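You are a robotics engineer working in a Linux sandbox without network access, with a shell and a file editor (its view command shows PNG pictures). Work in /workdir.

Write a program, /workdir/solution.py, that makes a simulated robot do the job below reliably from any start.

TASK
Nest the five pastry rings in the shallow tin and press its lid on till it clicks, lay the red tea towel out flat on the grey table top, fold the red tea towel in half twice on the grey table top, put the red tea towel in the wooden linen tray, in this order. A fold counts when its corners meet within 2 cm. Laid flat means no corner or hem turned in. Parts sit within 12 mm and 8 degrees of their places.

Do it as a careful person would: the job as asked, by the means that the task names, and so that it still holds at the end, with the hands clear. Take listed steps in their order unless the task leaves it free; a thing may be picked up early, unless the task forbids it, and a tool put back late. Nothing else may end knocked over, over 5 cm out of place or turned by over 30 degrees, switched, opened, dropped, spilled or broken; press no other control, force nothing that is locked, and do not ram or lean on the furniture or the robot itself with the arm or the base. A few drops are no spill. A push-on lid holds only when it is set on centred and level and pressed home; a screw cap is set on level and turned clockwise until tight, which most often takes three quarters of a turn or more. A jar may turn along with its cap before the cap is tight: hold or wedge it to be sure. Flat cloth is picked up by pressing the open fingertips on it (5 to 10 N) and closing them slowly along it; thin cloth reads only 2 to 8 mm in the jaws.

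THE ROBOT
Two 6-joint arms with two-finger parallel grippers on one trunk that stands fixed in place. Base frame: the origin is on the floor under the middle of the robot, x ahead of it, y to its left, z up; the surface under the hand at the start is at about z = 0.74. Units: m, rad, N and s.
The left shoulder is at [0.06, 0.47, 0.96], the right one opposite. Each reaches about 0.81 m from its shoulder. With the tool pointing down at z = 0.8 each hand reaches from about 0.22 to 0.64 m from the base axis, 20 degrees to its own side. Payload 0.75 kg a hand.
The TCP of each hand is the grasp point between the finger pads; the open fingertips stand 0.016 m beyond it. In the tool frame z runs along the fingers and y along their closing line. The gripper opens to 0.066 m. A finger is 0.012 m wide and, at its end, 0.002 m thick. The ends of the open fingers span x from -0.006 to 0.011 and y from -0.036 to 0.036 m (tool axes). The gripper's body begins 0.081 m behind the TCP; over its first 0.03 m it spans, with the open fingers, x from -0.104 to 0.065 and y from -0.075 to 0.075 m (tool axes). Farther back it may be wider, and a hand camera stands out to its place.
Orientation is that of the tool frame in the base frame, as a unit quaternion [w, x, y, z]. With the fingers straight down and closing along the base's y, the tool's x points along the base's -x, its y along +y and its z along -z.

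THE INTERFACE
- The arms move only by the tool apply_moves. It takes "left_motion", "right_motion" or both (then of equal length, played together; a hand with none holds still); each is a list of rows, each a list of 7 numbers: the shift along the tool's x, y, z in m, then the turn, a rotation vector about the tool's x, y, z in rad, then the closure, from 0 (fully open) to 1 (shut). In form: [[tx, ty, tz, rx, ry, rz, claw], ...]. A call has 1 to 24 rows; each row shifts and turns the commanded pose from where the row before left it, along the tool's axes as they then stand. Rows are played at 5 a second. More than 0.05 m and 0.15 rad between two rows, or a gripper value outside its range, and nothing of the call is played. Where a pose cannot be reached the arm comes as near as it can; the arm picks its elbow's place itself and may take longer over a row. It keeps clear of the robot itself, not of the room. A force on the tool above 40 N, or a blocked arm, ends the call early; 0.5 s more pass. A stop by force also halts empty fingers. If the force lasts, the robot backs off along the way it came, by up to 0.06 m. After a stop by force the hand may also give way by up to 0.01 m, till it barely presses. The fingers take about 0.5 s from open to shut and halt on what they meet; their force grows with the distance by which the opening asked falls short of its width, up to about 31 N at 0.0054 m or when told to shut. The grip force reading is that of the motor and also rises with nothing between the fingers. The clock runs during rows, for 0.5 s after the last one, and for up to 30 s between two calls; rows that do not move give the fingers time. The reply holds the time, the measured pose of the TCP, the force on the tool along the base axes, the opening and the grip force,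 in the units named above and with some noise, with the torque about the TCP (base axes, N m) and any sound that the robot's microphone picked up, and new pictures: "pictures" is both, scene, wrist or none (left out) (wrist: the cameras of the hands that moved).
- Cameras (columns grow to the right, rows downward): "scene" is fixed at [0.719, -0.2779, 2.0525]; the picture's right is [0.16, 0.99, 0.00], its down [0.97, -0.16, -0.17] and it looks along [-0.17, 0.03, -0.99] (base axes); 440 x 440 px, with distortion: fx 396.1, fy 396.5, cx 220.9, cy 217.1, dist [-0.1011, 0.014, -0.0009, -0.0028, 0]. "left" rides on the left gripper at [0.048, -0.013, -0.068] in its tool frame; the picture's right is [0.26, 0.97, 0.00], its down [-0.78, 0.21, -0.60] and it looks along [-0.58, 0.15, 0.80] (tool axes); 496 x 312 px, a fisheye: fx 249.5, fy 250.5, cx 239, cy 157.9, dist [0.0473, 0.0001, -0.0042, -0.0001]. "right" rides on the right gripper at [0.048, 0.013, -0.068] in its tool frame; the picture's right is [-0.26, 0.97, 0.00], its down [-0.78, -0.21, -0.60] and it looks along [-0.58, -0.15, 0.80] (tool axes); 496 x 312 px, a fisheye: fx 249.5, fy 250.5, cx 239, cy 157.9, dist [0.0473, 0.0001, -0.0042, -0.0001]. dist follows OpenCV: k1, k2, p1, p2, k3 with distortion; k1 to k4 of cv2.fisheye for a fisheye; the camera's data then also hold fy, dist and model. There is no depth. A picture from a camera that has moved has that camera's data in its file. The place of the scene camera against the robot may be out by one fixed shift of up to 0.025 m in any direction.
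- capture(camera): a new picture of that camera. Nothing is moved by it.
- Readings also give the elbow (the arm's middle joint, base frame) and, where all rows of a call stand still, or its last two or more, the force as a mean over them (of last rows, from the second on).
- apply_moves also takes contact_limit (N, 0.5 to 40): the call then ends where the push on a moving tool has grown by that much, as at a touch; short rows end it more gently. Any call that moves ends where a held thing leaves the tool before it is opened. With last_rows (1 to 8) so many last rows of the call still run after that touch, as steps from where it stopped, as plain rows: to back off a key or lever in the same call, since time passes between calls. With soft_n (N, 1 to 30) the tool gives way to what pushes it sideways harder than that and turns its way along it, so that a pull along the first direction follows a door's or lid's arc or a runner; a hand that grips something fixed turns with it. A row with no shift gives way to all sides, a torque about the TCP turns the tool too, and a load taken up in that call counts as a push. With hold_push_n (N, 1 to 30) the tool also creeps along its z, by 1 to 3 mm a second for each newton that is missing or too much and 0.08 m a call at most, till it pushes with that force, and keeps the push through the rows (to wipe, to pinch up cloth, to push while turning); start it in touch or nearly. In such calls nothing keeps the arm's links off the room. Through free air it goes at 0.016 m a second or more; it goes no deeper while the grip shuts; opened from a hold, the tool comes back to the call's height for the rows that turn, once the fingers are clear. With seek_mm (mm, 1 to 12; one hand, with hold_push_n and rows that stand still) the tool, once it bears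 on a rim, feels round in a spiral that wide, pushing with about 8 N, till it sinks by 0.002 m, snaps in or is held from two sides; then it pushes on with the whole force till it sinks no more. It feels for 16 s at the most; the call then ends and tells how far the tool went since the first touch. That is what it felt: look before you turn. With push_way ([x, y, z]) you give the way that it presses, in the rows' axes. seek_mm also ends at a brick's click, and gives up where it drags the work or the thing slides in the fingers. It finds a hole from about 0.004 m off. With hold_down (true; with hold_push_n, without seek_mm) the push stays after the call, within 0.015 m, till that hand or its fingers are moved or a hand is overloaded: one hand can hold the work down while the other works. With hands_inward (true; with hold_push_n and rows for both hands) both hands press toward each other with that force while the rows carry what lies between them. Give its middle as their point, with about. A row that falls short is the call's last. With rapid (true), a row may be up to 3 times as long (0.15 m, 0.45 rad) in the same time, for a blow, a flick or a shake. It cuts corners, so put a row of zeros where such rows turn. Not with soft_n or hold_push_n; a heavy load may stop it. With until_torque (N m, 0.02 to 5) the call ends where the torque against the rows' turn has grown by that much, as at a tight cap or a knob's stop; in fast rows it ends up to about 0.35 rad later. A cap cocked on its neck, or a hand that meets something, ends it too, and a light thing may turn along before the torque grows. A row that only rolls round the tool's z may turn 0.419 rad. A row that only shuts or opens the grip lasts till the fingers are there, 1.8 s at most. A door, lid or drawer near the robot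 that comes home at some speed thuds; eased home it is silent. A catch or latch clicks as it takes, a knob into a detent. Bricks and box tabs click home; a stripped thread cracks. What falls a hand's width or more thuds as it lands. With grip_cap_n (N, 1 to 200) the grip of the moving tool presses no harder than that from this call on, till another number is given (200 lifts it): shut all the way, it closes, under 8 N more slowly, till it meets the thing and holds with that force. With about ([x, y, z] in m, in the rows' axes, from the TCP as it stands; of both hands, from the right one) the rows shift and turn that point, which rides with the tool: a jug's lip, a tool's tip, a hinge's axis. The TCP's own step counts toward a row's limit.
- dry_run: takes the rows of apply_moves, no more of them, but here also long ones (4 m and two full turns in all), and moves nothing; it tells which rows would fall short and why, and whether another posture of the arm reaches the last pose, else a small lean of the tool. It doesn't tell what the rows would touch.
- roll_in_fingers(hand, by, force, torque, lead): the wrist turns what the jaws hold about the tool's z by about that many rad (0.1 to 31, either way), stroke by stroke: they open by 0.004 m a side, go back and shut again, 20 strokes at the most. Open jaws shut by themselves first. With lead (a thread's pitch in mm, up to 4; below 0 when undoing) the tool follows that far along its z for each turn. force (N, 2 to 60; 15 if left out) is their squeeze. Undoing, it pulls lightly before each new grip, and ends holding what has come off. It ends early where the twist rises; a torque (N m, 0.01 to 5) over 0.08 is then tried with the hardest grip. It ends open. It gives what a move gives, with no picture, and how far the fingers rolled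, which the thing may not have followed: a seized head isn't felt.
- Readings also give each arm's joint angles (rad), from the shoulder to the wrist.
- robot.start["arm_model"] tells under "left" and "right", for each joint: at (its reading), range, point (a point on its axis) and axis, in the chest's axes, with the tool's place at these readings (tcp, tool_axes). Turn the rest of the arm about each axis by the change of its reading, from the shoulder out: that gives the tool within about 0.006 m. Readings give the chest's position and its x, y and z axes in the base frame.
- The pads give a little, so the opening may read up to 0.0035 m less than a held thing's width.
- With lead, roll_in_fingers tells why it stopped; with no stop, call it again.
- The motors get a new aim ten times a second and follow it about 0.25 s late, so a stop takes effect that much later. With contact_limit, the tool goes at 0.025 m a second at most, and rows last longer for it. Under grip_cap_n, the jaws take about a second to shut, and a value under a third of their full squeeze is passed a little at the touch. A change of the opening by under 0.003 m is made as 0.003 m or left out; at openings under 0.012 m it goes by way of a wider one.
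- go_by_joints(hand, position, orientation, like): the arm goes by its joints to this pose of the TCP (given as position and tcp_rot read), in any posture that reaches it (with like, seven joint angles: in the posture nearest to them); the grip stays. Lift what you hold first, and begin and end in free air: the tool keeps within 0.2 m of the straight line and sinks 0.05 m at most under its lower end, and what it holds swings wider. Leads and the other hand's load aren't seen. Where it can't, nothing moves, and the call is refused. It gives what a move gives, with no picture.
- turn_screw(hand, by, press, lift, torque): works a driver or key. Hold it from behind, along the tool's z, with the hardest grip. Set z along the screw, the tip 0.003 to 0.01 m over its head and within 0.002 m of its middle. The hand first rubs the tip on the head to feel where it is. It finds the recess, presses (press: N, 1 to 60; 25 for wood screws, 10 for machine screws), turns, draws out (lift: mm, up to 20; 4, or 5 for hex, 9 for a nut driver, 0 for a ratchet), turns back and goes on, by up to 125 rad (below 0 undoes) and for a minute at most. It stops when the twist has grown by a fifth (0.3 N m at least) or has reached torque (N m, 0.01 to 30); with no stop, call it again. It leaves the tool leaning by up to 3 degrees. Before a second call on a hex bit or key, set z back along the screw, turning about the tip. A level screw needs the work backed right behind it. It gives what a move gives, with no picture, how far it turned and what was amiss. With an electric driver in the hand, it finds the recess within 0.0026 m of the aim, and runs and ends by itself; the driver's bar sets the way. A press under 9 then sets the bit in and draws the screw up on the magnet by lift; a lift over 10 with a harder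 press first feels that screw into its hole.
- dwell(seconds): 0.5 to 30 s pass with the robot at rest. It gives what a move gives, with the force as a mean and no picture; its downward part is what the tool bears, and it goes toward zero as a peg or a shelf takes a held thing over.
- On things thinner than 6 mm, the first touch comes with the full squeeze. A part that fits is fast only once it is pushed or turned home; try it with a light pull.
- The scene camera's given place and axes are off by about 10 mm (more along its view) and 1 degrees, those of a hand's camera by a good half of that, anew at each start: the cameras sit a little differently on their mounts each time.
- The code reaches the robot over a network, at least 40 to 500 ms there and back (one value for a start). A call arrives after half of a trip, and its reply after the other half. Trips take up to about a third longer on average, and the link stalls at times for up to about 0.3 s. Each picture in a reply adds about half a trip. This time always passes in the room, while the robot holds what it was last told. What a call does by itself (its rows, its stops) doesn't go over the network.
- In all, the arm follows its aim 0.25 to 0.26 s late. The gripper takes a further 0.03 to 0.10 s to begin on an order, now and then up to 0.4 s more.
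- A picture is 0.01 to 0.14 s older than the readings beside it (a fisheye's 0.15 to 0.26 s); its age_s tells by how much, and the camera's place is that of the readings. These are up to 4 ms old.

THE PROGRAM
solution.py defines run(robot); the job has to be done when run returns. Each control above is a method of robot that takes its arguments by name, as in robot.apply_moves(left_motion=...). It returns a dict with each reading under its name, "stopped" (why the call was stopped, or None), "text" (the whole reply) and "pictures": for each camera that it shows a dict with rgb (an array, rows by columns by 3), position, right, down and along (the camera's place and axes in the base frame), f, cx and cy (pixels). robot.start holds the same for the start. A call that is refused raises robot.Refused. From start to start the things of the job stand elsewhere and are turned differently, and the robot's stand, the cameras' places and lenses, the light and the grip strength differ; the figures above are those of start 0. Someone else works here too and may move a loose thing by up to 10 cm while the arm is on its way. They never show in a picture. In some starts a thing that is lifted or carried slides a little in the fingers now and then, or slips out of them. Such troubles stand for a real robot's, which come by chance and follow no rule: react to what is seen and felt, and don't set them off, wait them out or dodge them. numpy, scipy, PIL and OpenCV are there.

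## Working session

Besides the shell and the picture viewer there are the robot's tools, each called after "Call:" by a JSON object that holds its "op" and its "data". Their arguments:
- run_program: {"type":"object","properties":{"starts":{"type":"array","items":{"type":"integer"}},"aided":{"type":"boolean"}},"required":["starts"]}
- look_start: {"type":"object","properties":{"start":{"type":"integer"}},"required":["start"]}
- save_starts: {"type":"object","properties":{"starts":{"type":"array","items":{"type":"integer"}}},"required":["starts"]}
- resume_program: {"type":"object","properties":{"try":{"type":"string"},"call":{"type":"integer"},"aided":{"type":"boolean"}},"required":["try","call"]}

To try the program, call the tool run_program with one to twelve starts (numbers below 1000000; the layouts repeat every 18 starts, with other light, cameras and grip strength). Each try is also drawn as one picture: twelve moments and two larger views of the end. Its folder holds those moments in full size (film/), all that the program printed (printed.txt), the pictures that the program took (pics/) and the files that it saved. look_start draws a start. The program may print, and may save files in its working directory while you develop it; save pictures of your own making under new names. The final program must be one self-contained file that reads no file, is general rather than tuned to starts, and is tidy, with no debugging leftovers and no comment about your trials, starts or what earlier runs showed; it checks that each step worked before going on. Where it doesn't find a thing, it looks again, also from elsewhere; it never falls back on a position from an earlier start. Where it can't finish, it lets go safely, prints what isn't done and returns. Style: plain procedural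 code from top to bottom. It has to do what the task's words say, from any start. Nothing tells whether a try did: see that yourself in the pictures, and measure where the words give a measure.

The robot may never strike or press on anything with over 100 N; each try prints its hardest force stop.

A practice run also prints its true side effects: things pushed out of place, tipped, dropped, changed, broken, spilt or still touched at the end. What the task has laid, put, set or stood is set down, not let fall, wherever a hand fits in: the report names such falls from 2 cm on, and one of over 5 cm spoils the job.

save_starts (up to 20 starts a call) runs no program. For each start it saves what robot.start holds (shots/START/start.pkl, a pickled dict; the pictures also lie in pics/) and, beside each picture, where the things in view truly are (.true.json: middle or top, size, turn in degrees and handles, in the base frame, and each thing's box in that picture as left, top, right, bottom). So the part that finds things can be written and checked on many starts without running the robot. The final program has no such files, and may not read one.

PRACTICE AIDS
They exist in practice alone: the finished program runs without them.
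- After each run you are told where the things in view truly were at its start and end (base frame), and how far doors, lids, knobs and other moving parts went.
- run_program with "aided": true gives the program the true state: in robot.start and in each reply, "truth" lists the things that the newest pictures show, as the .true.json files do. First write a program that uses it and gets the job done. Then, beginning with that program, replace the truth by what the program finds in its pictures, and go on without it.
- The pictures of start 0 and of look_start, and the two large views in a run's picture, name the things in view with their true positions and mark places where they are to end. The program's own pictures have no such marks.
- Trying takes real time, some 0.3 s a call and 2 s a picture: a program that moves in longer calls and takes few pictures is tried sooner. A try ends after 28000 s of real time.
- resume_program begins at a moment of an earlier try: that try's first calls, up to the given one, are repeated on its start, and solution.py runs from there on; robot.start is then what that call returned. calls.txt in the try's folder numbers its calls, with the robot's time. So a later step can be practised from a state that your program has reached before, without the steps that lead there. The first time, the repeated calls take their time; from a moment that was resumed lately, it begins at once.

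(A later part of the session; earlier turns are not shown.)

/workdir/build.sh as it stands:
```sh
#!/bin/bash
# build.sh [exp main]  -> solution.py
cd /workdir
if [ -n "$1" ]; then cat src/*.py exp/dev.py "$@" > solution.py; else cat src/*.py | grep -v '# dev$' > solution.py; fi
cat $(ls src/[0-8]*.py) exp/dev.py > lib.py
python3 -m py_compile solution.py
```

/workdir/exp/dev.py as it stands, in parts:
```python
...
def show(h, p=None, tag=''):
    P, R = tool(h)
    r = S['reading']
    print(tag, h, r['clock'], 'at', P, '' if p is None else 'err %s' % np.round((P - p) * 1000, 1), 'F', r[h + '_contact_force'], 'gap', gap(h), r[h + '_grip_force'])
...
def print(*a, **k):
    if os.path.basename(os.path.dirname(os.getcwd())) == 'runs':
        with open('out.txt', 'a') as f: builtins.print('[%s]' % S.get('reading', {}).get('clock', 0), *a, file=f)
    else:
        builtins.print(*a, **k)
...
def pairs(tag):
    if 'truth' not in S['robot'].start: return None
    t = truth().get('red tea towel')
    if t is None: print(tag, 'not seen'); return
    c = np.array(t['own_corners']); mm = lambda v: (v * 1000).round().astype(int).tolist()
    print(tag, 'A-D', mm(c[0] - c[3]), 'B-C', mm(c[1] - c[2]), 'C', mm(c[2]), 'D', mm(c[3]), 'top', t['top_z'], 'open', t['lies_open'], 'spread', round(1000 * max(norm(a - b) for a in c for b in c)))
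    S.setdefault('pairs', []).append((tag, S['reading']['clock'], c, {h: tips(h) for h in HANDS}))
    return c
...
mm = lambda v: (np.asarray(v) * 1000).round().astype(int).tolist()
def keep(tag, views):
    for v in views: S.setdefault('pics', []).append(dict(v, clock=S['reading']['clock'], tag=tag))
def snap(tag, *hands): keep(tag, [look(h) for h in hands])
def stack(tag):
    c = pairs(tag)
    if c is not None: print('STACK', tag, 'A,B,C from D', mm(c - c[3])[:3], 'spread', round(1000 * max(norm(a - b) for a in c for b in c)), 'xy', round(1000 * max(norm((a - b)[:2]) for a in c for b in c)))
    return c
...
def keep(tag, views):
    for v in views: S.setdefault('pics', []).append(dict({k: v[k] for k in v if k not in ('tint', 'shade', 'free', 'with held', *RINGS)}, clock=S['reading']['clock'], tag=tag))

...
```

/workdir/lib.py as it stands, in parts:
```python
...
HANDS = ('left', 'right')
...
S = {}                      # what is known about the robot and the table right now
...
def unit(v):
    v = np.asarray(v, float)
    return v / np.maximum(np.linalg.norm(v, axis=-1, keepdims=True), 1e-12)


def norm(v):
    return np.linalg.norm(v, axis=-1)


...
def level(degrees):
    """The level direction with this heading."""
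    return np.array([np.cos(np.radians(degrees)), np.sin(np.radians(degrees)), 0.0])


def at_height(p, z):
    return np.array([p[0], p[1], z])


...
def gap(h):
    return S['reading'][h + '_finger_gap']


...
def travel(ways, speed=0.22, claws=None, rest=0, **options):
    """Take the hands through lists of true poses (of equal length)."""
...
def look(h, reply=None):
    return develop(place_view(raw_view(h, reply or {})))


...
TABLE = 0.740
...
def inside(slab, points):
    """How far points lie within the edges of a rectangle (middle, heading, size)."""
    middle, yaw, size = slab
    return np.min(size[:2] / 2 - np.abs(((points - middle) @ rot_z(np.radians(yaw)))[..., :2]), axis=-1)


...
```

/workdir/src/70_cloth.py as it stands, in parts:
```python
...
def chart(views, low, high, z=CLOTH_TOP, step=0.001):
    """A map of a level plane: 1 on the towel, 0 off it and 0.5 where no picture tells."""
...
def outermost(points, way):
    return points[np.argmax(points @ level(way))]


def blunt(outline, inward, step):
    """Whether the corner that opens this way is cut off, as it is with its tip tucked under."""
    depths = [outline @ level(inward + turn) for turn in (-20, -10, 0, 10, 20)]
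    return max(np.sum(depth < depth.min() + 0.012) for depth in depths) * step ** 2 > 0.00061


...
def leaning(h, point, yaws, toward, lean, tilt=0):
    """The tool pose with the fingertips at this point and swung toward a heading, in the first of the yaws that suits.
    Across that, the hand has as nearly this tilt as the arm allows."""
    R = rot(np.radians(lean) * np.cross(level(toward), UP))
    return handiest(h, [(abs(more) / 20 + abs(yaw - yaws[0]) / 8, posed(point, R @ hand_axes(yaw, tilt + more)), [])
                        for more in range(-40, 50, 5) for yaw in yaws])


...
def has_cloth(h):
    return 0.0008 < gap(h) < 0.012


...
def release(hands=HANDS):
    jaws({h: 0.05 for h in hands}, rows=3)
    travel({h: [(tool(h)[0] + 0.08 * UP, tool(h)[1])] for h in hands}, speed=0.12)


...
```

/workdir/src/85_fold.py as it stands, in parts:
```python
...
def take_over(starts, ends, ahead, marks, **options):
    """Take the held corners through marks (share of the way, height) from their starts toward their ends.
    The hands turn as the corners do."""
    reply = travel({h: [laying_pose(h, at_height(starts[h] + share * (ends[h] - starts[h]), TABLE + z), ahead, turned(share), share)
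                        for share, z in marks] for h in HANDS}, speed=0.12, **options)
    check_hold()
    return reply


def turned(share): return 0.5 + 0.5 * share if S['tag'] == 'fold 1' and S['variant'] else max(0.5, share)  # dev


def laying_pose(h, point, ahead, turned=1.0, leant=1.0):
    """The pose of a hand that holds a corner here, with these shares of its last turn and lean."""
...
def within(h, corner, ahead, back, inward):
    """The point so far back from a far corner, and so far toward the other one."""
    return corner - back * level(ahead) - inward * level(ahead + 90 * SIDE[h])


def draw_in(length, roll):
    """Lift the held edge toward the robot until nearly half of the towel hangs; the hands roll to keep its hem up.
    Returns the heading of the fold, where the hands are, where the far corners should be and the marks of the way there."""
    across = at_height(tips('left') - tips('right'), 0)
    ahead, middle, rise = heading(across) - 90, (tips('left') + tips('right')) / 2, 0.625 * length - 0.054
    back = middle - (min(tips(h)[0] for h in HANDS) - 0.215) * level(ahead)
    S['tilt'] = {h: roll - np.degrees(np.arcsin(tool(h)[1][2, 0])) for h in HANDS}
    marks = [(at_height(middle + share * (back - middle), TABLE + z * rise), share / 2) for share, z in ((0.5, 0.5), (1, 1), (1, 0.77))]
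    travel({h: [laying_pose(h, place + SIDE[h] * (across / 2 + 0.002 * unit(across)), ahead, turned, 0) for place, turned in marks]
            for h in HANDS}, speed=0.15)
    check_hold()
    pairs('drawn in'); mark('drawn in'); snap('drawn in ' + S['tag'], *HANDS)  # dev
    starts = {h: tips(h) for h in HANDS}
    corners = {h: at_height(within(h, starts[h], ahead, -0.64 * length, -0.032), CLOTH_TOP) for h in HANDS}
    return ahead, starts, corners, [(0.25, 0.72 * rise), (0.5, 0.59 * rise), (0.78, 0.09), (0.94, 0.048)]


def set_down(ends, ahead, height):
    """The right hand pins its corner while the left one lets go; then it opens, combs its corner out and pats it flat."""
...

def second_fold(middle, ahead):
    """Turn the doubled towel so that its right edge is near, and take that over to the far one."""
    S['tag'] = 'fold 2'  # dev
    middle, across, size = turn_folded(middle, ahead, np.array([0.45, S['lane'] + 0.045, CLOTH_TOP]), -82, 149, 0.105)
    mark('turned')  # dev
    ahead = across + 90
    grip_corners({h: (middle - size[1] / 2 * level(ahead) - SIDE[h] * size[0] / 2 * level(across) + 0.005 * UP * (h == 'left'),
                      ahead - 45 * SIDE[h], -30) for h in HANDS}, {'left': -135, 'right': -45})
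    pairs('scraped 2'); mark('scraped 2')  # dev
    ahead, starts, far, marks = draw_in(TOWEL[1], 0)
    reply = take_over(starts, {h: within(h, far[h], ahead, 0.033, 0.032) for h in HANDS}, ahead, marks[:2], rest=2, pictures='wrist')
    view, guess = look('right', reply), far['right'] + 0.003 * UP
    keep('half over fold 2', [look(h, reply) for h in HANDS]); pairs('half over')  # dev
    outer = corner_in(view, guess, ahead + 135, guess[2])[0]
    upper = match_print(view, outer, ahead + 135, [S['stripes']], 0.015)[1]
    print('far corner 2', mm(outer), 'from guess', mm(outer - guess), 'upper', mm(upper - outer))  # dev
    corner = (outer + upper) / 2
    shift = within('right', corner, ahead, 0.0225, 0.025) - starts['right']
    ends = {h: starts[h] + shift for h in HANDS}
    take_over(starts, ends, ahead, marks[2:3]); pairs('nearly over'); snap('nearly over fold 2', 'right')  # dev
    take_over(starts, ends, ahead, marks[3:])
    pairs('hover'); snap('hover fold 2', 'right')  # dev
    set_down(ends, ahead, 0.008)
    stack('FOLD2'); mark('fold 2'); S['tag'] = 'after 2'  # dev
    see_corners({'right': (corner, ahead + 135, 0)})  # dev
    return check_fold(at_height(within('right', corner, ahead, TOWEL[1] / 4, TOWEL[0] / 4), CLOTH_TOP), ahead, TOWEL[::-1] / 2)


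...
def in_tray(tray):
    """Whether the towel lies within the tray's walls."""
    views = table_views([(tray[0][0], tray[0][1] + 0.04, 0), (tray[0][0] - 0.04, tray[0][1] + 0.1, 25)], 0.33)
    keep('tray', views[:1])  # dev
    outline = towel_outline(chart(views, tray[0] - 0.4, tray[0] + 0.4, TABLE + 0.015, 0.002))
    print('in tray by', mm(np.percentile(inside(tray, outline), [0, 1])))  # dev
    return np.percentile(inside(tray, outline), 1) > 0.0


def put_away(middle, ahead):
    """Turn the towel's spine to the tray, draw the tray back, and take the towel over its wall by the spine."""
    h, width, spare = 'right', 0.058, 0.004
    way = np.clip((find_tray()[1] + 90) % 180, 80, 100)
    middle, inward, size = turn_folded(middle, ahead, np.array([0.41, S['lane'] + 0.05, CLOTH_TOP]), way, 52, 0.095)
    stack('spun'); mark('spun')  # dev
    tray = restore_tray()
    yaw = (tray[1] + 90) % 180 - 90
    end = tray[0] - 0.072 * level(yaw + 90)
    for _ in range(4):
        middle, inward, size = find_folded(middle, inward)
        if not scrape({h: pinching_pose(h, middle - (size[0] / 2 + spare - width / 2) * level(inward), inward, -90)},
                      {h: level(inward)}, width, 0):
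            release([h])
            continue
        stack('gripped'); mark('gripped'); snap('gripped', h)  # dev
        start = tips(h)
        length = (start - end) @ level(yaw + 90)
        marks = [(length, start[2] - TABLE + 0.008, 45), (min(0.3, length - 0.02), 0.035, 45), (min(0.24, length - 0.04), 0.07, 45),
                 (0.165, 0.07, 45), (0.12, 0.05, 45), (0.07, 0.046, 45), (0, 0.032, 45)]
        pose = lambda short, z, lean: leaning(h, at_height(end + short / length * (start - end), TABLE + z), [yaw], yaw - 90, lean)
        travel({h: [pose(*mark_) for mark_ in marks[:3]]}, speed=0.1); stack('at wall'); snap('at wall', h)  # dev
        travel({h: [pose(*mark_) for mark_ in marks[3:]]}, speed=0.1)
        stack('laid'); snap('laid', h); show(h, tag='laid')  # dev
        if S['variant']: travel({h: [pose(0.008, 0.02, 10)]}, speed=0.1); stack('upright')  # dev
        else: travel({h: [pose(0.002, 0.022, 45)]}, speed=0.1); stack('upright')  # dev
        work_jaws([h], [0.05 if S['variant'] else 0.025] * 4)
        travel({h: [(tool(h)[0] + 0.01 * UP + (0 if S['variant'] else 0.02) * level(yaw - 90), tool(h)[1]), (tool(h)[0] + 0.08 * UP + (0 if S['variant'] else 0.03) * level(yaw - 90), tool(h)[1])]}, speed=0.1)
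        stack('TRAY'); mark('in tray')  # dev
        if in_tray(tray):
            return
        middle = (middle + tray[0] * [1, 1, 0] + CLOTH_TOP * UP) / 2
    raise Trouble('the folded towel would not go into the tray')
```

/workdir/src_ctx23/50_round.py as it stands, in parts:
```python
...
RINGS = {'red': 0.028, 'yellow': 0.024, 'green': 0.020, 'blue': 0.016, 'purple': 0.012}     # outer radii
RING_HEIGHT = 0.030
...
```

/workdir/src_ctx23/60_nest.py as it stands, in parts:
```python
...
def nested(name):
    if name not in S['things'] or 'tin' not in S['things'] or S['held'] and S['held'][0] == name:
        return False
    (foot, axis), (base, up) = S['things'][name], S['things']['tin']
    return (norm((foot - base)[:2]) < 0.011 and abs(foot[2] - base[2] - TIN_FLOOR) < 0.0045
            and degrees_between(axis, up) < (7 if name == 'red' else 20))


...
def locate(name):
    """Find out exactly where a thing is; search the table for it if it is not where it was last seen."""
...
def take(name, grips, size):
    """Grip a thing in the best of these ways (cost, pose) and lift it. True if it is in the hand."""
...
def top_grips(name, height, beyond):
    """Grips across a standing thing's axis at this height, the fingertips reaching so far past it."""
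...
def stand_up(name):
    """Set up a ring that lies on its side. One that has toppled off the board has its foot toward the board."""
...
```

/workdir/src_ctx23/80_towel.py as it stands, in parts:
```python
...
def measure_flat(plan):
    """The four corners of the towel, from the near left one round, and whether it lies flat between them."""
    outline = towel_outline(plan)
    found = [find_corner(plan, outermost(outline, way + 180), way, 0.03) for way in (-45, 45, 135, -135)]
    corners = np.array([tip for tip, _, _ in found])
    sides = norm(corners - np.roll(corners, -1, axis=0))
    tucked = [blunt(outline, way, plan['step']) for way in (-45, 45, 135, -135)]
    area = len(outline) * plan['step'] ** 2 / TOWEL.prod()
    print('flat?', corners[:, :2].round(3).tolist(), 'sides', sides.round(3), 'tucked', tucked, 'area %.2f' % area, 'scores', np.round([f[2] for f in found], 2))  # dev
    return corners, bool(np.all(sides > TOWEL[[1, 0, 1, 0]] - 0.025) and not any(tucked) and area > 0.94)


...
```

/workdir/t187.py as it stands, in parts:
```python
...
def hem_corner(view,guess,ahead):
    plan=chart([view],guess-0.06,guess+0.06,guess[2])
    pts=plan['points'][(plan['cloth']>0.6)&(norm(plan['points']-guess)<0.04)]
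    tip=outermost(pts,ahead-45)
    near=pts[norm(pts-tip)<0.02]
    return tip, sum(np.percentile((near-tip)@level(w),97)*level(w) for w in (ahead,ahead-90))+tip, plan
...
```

```bash
cd /workdir; cat exp/e77.py; cat exp/full.py; grep -n "def top_grips" -A42 src/60_nest.py; grep -n "top_grips" src/*.py
```

```text
_jaws = jaws
def ring_jaws(widths, rows=3, **options):
    snap('jaws', 'left'); show('left', tag='jaws'); print({t['name']: (t['centre'], t['tilt']) for t in truth().values() if 'red pastry' in t['name']}, mm(tips('left')), tool('left')[1].round(2).tolist())
    return _jaws(widths, rows, **options)
_run = run
def run(robot):
    global jaws
    if start_number() == 73:
        S['limit'] = 200; S['variant'] = 0; S['pics'] = []; jaws = ring_jaws
        try: _run(robot)
        except Exception: print('Error', traceback.format_exc()[-500:])
        save(); savelog(); return
    prepare(robot); S['limit'] = 600; S['variant'] = start_number() % 2; S['pics'] = []
    try:
        skip_rings(); S['views'] = []; clear_lane()
        corners = spread_towel(); mark('flat')
        put_away(*second_fold(*first_fold(corners)))
        print('DONE')
    except Exception:
        print('Error', traceback.format_exc()[-500:])
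    save(); savelog()

def cache_calibration():
    pickle.dump({k: S[k] for k in ('errors', 'mount', 'fingers', 'views')}, open('cal.pkl', 'wb'))
_run = run
def run(robot):
    S['limit'] = 1150; S['variant'] = start_number() % 2; S['pics'] = []
    try:
        _run(robot)
    except Exception:
        print('Error', traceback.format_exc()[-700:])
    save(); savelog()
184:def top_grips(name, height, beyond):
185-    """Grips across a standing thing's axis at this height, the fingertips reaching so far past it."""
186-    foot, axis = S['things'][name]
187-    point, grips = foot + height * axis, []
188-    for turn in range(-105, 106, 15):
189-        for tilt in range(-30, 61, 5):
190-            R = swing(UP, axis) @ hand_axes(heading(point - shoulder(ARM)) + turn, tilt)
191-            grips.append((abs(turn) / 200 + abs(tilt) / 25, (point - R @ [PAD_X, 0, TIP - beyond], R)))
192-    return grips
193-
194-
195-def side_grips(name):
196-    """Grips across a lying ring, near its rim, from which the hand can tip it upright."""
197-    foot, axis = S['things'][name]
198-    point, grips = foot + (RING_HEIGHT - 0.008) * axis, []
199-    for roll in range(-20, 21, 5):
200-        for tilt in range(-35, 30, 5):
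201-            R = rot(np.radians(roll) * axis) @ swing(level(heading(axis)), axis) @ hand_axes(heading(axis), tilt)
202-            grips.append((abs(roll) / 30 + (tilt + 35) / 20, (point - R @ [PAD_X, 0, TIP - 0.004], R)))
203-    return grips
204-
205-
206-def measure_held(view, reaches=(10, 6, 4, 3, 2, 1.5)):
207-    """Find in a picture how the thing sits in the hand. True if it is seen there."""
208-    name, (p, R) = S['held'][0], view['tool']
209-    turned = block_diag(R, R)
210-    trust = turned @ np.diag([0.004, 0.002, 0.003, 0.04, 0.2, 0.1]) ** 2 @ turned.T
211-    (foot, axis), score = fit_round(name, held_pose(view), [dict(view, free=view['with held'])], reaches, trust=trust)
212-    trace('held', name, (foot, axis), score, [view], R.T @ (foot - p), R.T @ axis)  # dev
213-    if score > 0.9 * SEEN:
214-        S['held'] = (name, R.T @ (foot - p), R.T @ axis)
215-    return score > 0.9 * SEEN
216-
217-
218-def check_held(view):
219-    """Measure the held thing, and search wider for it if it has slid in the fingers."""
220-    return measure_held(view) or measure_held(view, (30, 22, 16, 10, 6, 4, 3, 2, 1.5))
221-
222-
223-def upright(foot, R):
224-    """The tool pose, with axes near R, at which the held thing stands level with its foot here."""
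225-    R = swing(R @ S['held'][2], UP) @ R
226-    return foot - R @ S['held'][1], R
src/60_nest.py:184:def top_grips(name, height, beyond):
src/60_nest.py:385:        elif not nested(name) and take(name, top_grips(name, RING_HEIGHT - 0.0045, 0.0045), 2 * RINGS[name]):
src/60_nest.py:418:            if S['things']['lid'][1][2] < 0.7 or not take('lid', top_grips('lid', KNOB[0], 0.005), KNOB[1]):
```

```bash
cd /workdir; sed -n '228,440p' src/60_nest.py | grep -v '# dev$'; grep -n -E '^RING|^TIN|^KNOB|^LID' src/*.py
```

```text
def placing_axes(foot):
    """The axes with which the hand best sets the held thing down here."""
    poses = {turn: upright(foot, hand_axes(heading(foot - shoulder(ARM)) + turn)) for turn in range(-120, 121, 10)}
    choices = [(abs(turn) / 90, pose, [pose[0] + 0.06 * UP]) for turn, pose in poses.items()]
    return handiest(ARM, choices, hindrance(S['held'][0], gap(ARM) + 0.008))[1]


def let_go(width):
    """Open the fingers and lift them off the thing."""
    jaws({ARM: width}, rows=2)
    S['things'][S['held'][0]] = held_pose()
    S['held'] = None
    p, R = tool(ARM)
    move(ARM, p + 0.018 * UP, R, speed=0.08)
    return picture(move(ARM, p + 0.04 * UP, R, claw=0, rest=1, pictures='wrist'))


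def set_aside():
    """Stand the held thing on a free part of the board, leaning as little as the gripper's body allows."""
    name, choices = S['held'][0], []
    radius = TUBES[name][0][1]
    check_held(picture())
    for spot in plane((0.28, 0.0), (0.5, 0.4), TABLE + BOARD[2], 0.02).reshape(-1, 3):
        room = min([norm((spot - foot)[:2]) - TUBES[other][0][1] for other, (foot, _) in others_than().items()])
        if min(inside(S['board'], spot), room) < radius + 0.012:
            continue
        for yaw in range(-180, 180, 20):
            R = upright(spot, hand_axes(yaw))[1]
            lean = max(0.0, degrees_between(-R[:, 2], UP) - 55)
            R = rot(np.radians(lean) * unit(np.cross(-R[:, 2], UP))) @ R
            p = spot + (0.001 + radius * np.sin(np.radians(lean))) * UP - R @ S['held'][1]
            choices.append((-10 * min(room, 0.07), (p, R), [at_height(p, 0.85)]))
    p, R = handiest(ARM, choices, hindrance(name, gap(ARM) + 0.014))
    fly(ARM, (p + 0.02 * UP, R), safe_height() + 0.02)
    settle(ARM, p + 0.006 * UP, R, tries=1, speed=0.06)
    settle(ARM, p, R, within=0.0015, tries=2, speed=0.04)
    let_go(gap(ARM) + 0.014)
    S['things'][name] = (at_height(S['things'][name][0], TABLE + BOARD[2]), UP)


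def stand_up(name):
    """Set up a ring that lies on its side. One that has toppled off the board has its foot toward the board."""
    foot, axis = S['things'][name]
    depths = [inside(S['board'], foot + along * axis) for along in (0, RING_HEIGHT)]
    if depths[1] > depths[0]:
        S['things'][name] = (foot + RING_HEIGHT * axis, -axis)
    if take(name, side_grips(name), 2 * RINGS[name]):
        set_aside()


def seat_tin():
    """Draw the empty tin onto the board with a fingertip if it rests on the board's edge."""
    for _ in range(3):
        foot, axis = S['things']['tin']
        depth = inside(S['board'], foot)
        if degrees_between(axis, UP) < 6 and (depth > 0.013 or foot[2] < TABLE + BOARD[2] / 2):
            return
        spots = [at_height(foot, TABLE + BOARD[2]) + far * level(way)
                 for far in np.arange(0.01, 0.037, 0.002) for way in range(0, 360, 10)]
        rooms = [min(norm((spot - place)[:2]) - TUBES[other][0][1] - 0.035
                     for other, (place, _) in others_than('tin').items()) for spot in spots]
        spot = spots[np.argmax([min(inside(S['board'], spot), 0.022) + 3 * min(room - 0.006, 0)
                                - 0.1 * norm(spot - foot) for spot, room in zip(spots, rooms)])]
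        way, z = unit((spot - foot) * [1, 1, 0]), TABLE + BOARD[2] + TIN_FLOOR + 0.002
        start, end = at_height(foot + 0.018 * way, z), at_height(spot + 0.0245 * way, z)
        choices = [(abs(turn - 90) / 90, (start - R @ [PAD_X, 0, TIP], R), [])
                   for turn, R in ((turn, hand_axes(heading(way) + side * turn)) for turn in (60, 90, 120) for side in (-1, 1))]
        p, R = handiest(ARM, choices, hindrance('tin', 0.0))
        fly(ARM, (p + 0.03 * UP, R), ABOVE_ALL, claw=1)
        settle(ARM, p, R, within=0.0015, tries=2, speed=0.04)
        move(ARM, p + end - start, R, speed=0.04)
        travel({ARM: [(p + end - start - 0.004 * way + 0.004 * UP, R), (at_height(p + end - start, ABOVE_ALL), R)]}, speed=0.1)
        jaws({ARM: JAW}, rows=1)
        S['things']['tin'] = (spot, UP)
        locate('tin')


def measure_target(name, view, reach):
    """Find the tin, or a ring in it, anew in this picture. True if it is there."""
    foot = S['things'][name][0]
    if name in ('tin', 'red'):
        trust = np.diag([0.004, 0.004, 0.0007, 0.01, 0.01, 0.01]) ** 2
        reaches = [r for r in (14, 9, 6, 4, 3, 2, 1.5) if r < 1500 * reach]
        (foot, _), score = fit_round(name, (foot, UP), [view], reaches, others_than(name, 'lid'), trust)
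    else:
        foot, score = fit_rim(name, foot, view, reach)
        if score < SEEN:
            return measure_target('red', view, 0.003) and nested(name)
    if score > SEEN:
        note(name, (foot, UP))
    return score > SEEN


def line_up(goal, R, size):
    """Bring the held thing's foot to this point, by sight. Returns the last picture."""
    for _ in range(4):
        view = picture(settle(ARM, *upright(goal, R), tries=1, speed=0.07, rest=1, pictures='wrist'))
        if not holding(size) or not measure_held(view, (6, 4, 3, 2, 1.5)) or norm((held_pose()[0] - goal)[:2]) < 0.0012:
            break
    return view


def insert(name, target):
    """Lower the held ring into the tin or the next larger ring, and let it go."""
    size = 2 * RINGS[name]
    for _ in range(5):
        rim = S['things'][target][0] + TUBES[target][-1][3] * UP
        R = placing_axes(rim)
        view = fly_and_look(upright(rim + 0.025 * UP + 0.02 * unit(-R[:, 0] * [1, 1, 0]), R))
        if not still_held(size):
            return
        if not check_held(view) or degrees_between(R @ S['held'][2], UP) > 40:
            break
        if not measure_target(target, view, 0.01):
            locate('tin')
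            continue
        rim = S['things'][target][0] + TUBES[target][-1][3] * UP
        view = line_up(rim + 0.005 * UP, R, size)
        if not still_held(size):
            return
        if norm((held_pose()[0] - rim)[:2]) > 0.003:
            continue
        floor = S['things']['tin'][0][2] + TIN_FLOOR
        p, R = upright(at_height(rim, floor + 0.001), R)
        below = -np.min((np.r_[finger_points(size, 1), finger_points(size, -1)] @ R.T)[:, 2])
        p[2] = max(p[2], rim[2] + below + 0.004)
        settle(ARM, *upright(rim - 0.002 * UP, R), tries=1, speed=0.03)
        move(ARM, p, R, speed=0.04)
        if tool(ARM)[0][2] < rim[2] + below + 0.002:
            settle(ARM, p, R, within=0.002, tries=2, speed=0.04)
        if tool(ARM)[0][2] < p[2] + 0.004:
            view = let_go(size + 0.008)
            S['things'][name] = (at_height(rim, floor), UP)
            if not measure_target(name, view, 0.005):
                locate('tin' if name != 'red' else name)
            return
    set_aside()


def nest_rings():
    order = ['tin', *RINGS]
    locate('tin')
    seat_tin()
    for _ in range(14):
        name = next((ring for ring in RINGS if not nested(ring)), None)
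        if name is None:
            return
        locate(name)
        if S['things'][name][1][2] < 0.7:
            stand_up(name)
        elif not nested(name) and take(name, top_grips(name, RING_HEIGHT - 0.0045, 0.0045), 2 * RINGS[name]):
            if grip_tilt() > 32:
                set_aside()
            else:
                insert(name, order[order.index(name) - 1])
    raise Trouble('the rings would not nest')


def press_lid(R):
    """Lower the held lid over the rings onto the tin and press it home. True if it snaps."""
    tin, ring = S['things']['tin'][0], S['things']['red'][0]
    line_up(at_height((tin + ring) / 2, ring[2] + RING_HEIGHT + 0.005), R, KNOB[1])
    if not still_held(KNOB[1]):
        return False
    settle(ARM, *upright(at_height((tin + ring) / 2, ring[2] + RING_HEIGHT - 0.004), R), tries=1, speed=0.03)
    settle(ARM, *upright(tin + 0.017 * UP, R), tries=2, speed=0.03)
    S['heard'] = ''
    for z in np.arange(0.011, -0.03, -0.003):
        snapped = 'snap' in S['heard']
        move(ARM, *upright(tin + z * UP, R), speed=0.03)
        pushing = S['reading'][ARM + '_contact_force'][2]
        if snapped or ARM in S['adrift'] or pushing > (30 if held_pose()[0][2] < tin[2] + 0.012 else 14):
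            break
    move(ARM, *tool(ARM), speed=0.05)
    return 'snap' in S['heard']


def close_tin():
    for _ in range(7):
        if not S['held']:
            locate('tin')
            locate('lid')
            if S['things']['lid'][1][2] < 0.7 or not take('lid', top_grips('lid', KNOB[0], 0.005), KNOB[1]):
                continue
            if grip_tilt() > 43:
                set_aside()
                continue
        tin = S['things']['tin'][0]
        R = placing_axes(tin)
        ahead = unit(-R[:, 0] * [1, 1, 0])
        view = fly_and_look(upright(at_height(tin, CARRY) - 0.07 * R[:, 1] - 0.015 * ahead, R))
        if not still_held(KNOB[1]):
            continue
        check_held(view)
        if not measure_target('red', view, 0.008):
            locate('tin')
            continue
        if not measure_target('tin', view, 0.003):
            note('tin', (S['things']['red'][0] - TIN_FLOOR * UP, UP))
        fly(ARM, upright(at_height(S['things']['tin'][0], CARRY), R), safe_height())
        if press_lid(R):
            let_go(KNOB[1] + 0.015)
            return
    raise Trouble('the lid would not snap on')

src/50_round.py:5:RINGS = {'red': 0.028, 'yellow': 0.024, 'green': 0.020, 'blue': 0.016, 'purple': 0.012}     # outer radii
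src/50_round.py:6:RING_HEIGHT = 0.030
src/50_round.py:17:TINTS = {   # against the table's tint; the plain ones are table, wood, tub and other cloth
src/60_nest.py:9:TIN_FLOOR = 0.004
src/60_nest.py:10:KNOB = (0.047, 0.022)       # height and width
```

```bash
cd /workdir; cp -r src src_ctx24a; python3 - <<'E'
import re
def sub(f,a,b,n=1):
    s=open(f).read(); assert s.count(a)>=1,(f,a); open(f,'w').write(s.replace(a,b) if n==0 else s.replace(a,b,n))
f='src/85_fold.py'
sub(f,"ahead, turned(share), share)","ahead, max(0.5, share), share)")
sub(f,"def turned(share): return 0.5 + 0.5 * share if S['tag'] == 'fold 1' and S['variant'] else max(0.5, share)  # dev\n\n\n","")
sub(f,"""    corner = (outer + upper) / 2
    shift = within('right', corner, ahead, 0.0225, 0.025) - starts['right']
    ends = {h: starts[h] + shift for h in HANDS}
    take_over(starts, ends, ahead, marks[2:3]); pairs('nearly over'); snap('nearly over fold 2', 'right')  # dev
    take_over(starts, ends, ahead, marks[3:])
    pairs('hover'); snap('hover fold 2', 'right')  # dev
    set_down(ends, ahead, 0.008)
""","""    corner = (outer + upper) / 2
    ends = {h: starts[h] + within('right', corner, ahead, 0.0225, 0.026) - starts['right'] for h in HANDS}
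    view = look('right', take_over(starts, ends, ahead, marks[2:], rest=2, pictures='wrist'))
    shift = np.clip(hem_corner(view, outer, ahead) - outer, -0.02, 0.02) - 0.003 * level(ahead)
    pairs('hover'); keep('hover fold 2', [view]); print('second look', mm(shift))  # dev
    set_down({h: ends[h] + shift for h in HANDS}, ahead, 0.008)
""")
sub(f,"""def second_fold(middle, ahead):""","""def hem_corner(view, guess, ahead):
    \"\"\"The far right corner of the lower layers, of which only a little shows beside the fingers.\"\"\"
    plan = chart([view], guess - 0.06, guess + 0.06, guess[2])
    points = plan['points'][(plan['cloth'] > 0.6) & (norm(plan['points'] - guess) < 0.04)]
    if not len(points):
        return guess
    tip = outermost(points, ahead - 45)
    near = points[norm(points - tip) < 0.02] - tip
    return tip + sum(np.percentile(near @ level(way), 97) * level(way) for way in (ahead, ahead - 90))


def second_fold(middle, ahead):""")
sub(f,"(across / 2 + 0.002 * unit(across))","(across / 2 + stretch * unit(across))")
sub(f,"    marks = [(at_height(middle + share","    stretch = 0.002\n    if S['variant'] and S['tag'] == 'fold 2': stretch = 0.006  # dev\n    marks = [(at_height(middle + share")
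s=open(f).read(); i=s.index("        marks = [(length, start[2]"); j=s.index("        stack('TRAY')")
s=s[:i]+"""        marks = [(length, start[2] - TABLE + 0.008, 45), (min(0.3, length - 0.02), 0.035, 45), (min(0.24, length - 0.04), 0.07, 45),
                 (0.165, 0.07, 45), (0.12, 0.05, 45), (0.07, 0.046, 45), (0, 0.032, 45), (0.008, 0.02, 10)]
        if S['variant']: marks[2:6] = [(min(0.23, length - 0.04), 0.056, 45), (0.165, 0.056, 45), (0.12, 0.042, 45), (0.07, 0.038, 45)]  # dev
        path = [leaning(h, at_height(end + short / length * (start - end), TABLE + z), [yaw], yaw - 90, lean) for short, z, lean in marks]
        travel({h: path[:3]}, speed=0.1); stack('at wall'); show(h, tag='at wall'); path = path[3:]  # dev
        travel({h: path}, speed=0.1)
        release([h])
"""+s[j:]
s=s.replace("end = tray[0] - 0.072 * level(yaw + 90)","end = tray[0] - 0.064 * level(yaw + 90)")
s=s.replace("return np.percentile(inside(tray, outline), 1) > 0.0","return np.percentile(inside(tray, outline), 3) > -0.005").replace("[0, 1])))  # dev","[0, 1, 3])))  # dev")
open(f,'w').write(s)
sub('src/70_cloth.py',"0.0008 < gap(h) < 0.012","0.0008 < gap(h) < 0.02")
sub('src/70_cloth.py',"step ** 2 > 0.00061","step ** 2 > 0.00058")
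sub('src/80_towel.py',"for way in (-45, 45, 135, -135)]\n    area","for _, way, _ in found]\n    area")
sub('src/60_nest.py',"""        locate(name)
        if S['things'][name][1][2] < 0.7:
            stand_up(name)
        elif not nested(name) and take(name, top_grips(name, RING_HEIGHT - 0.0045, 0.0045), 2 * RINGS[name]):""","""        locate(name)
        depth = 0.0065 if name == 'red' else 0.0045
        if S['things'][name][1][2] < 0.7:
            stand_up(name)
        elif not nested(name) and take(name, top_grips(name, RING_HEIGHT - depth, depth), 2 * RINGS[name]):""")
E
grep -n "def show" -A10 exp/dev.py; grep -n "TUBES" -A6 src/50_round.py | head -14; sed -n '120,183p' src/60_nest.py | grep -v '# dev$'; sed -i 's/^_jaws = jaws/def cache_calibration(): pass\n_jaws = jaws/' exp/e77.py
```

```text
26:def show(h, p=None, tag=''):
27-    P, R = tool(h)
28-    r = S['reading']
29-    print(tag, h, r['clock'], 'at', P, '' if p is None else 'err %s' % np.round((P - p) * 1000, 1), 'F', r[h + '_contact_force'], 'gap', gap(h), r[h + '_grip_force'])
30-def truth():
31-    r = call('capture', camera='scene')
32-    return {t['name']: t for t in r['truth']}
33-def start_number():
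34-    return int(os.getcwd().split('start')[-1].split('_')[0])
35-def quick(robot):
36-    begin(robot)
9:TUBES = {name: [(r - WALL, r, 0.0, RING_HEIGHT)] for name, r in RINGS.items()}     # radii and heights of the parts
10:TUBES['tin'] = [(0.0, 0.035, 0.0, 0.004), (0.030, 0.035, 0.004, 0.006), (0.030, 0.0306, 0.006, 0.0135)]
11:TUBES['lid'] = [(0.0, 0.034, 0.0, 0.031), (0.0, 0.0323, 0.031, 0.0335), (0.0, 0.0063, 0.0335, 0.0415),
12-                (0.0, 0.011, 0.0415, 0.0523)]
13-EDGES = {name: [(r - 0.0003, 0.0), (r - WALL, 0.0), (r, RING_HEIGHT), (r - WALL, RING_HEIGHT)]
14-         for name, r in RINGS.items()}
15-EDGES['tin'] = [(0.035, 0.006), (0.0303, 0.0135), (0.030, 0.004)]
16-EDGES['lid'] = [(0.034, 0.0), (0.034, 0.031), (0.0323, 0.0335), (0.0063, 0.0335), (0.011, 0.0415), (0.0108, 0.0523)]
17-TINTS = {   # against the table's tint; the plain ones are table, wood, tub and other cloth
--
40:    for inner, outer, low, high in TUBES[name]:
41-        t = (np.array([[low - margin], [high + margin]]) - o[2]) / (d[:, 2] + 1e-12)
42-        t0, t1 = np.maximum(t.min(0), 0), np.minimum(t.max(0), until)
43-        r0, r1, least = (norm(o[:2] + k[:, None] * d[:, :2]) for k in (t0, t1, np.clip(nearest, t0, t1)))


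def locate(name):
    """Find out exactly where a thing is; search the table for it if it is not where it was last seen."""
    if name in S['things'] and confirm(name, S['things'][name]):
        return
    for shift in (0.0, 0.05, -0.05):
        for pose in candidates(name, overview(shift)):
            if confirm(name, pose):
                return
    raise Trouble(f'the {name} part was not found')


def hindrance(name, width):
    """A cost, for a pose of the hand, that grows as the fingers or the gripper come near other things."""
    shape = np.r_[finger_points(width, 1), finger_points(width, -1), BODY]

    def cost(p, R):
        points = p + shape @ R.T
        ground = np.where(inside(S['board'], points) > -0.003, TABLE + BOARD[2], TABLE)
        rooms = [points[:, 2] - ground + 0.003, np.maximum(S['tub'].query(points[:, :2])[0], points[:, 2] - TUB_TOP)]
        for other, (foot, axis) in others_than(name).items():
            along = (points - foot) @ axis
            across = norm(points - foot - along[:, None] * axis)
            rooms.append(np.maximum(across - TUBES[other][0][1], along - TUBES[other][-1][3]))
        return 300 * max(0.0, 0.007 - np.min(rooms)) + 10 * np.mean(np.min(rooms, axis=0) < 0.003)
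    return cost


def holding(size):
    return size - 0.0055 < gap(ARM) < size + 0.004


def take(name, grips, size):
    """Grip a thing in the best of these ways (cost, pose) and lift it. True if it is in the hand."""
    foot, axis = S['things'][name]
    out, width = axis if axis[2] > 0.7 else UP, min(JAW, size + 0.015)
    p, R = handiest(ARM, [(cost, pose, [at_height(pose[0], 0.85)]) for cost, pose in grips], hindrance(name, width))
    fly(ARM, (p + 0.03 * out, R), ABOVE_ALL, claw=claw_for(width))
    settle(ARM, p + 0.014 * out, R, within=0.0012, tries=2)
    settle(ARM, p, R, within=0.0015, tries=2, speed=0.05)
    jaws({ARM: size + 0.002}, rows=1)
    jaws({ARM: 0.0}, rows=1)
    p, R = tool(ARM)
    S['held'] = (name, R.T @ (foot - p), R.T @ axis)
    travel({ARM: [(p + 0.012 * out, R), (at_height(p, max(safe_height(), p[2] + 0.02)), R)]}, speed=0.12)
    return still_held(size)


def still_held(size):
    """Whether the thing is still in the fingers; they are opened if it is not."""
    if S['held'] and not holding(size):
        S['held'] = None
        jaws({ARM: JAW}, rows=1)
    return bool(S['held'])


def grip_tilt():
    """How far the fingers lean against the held thing's axis, in degrees."""
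    return degrees_between(S['held'][2], -UP)
```

```bash
cd /workdir; ./build.sh exp/e77.py && python3 -c "import ast;ast.parse(open('solution.py').read())"
```

```text
(no output)
```

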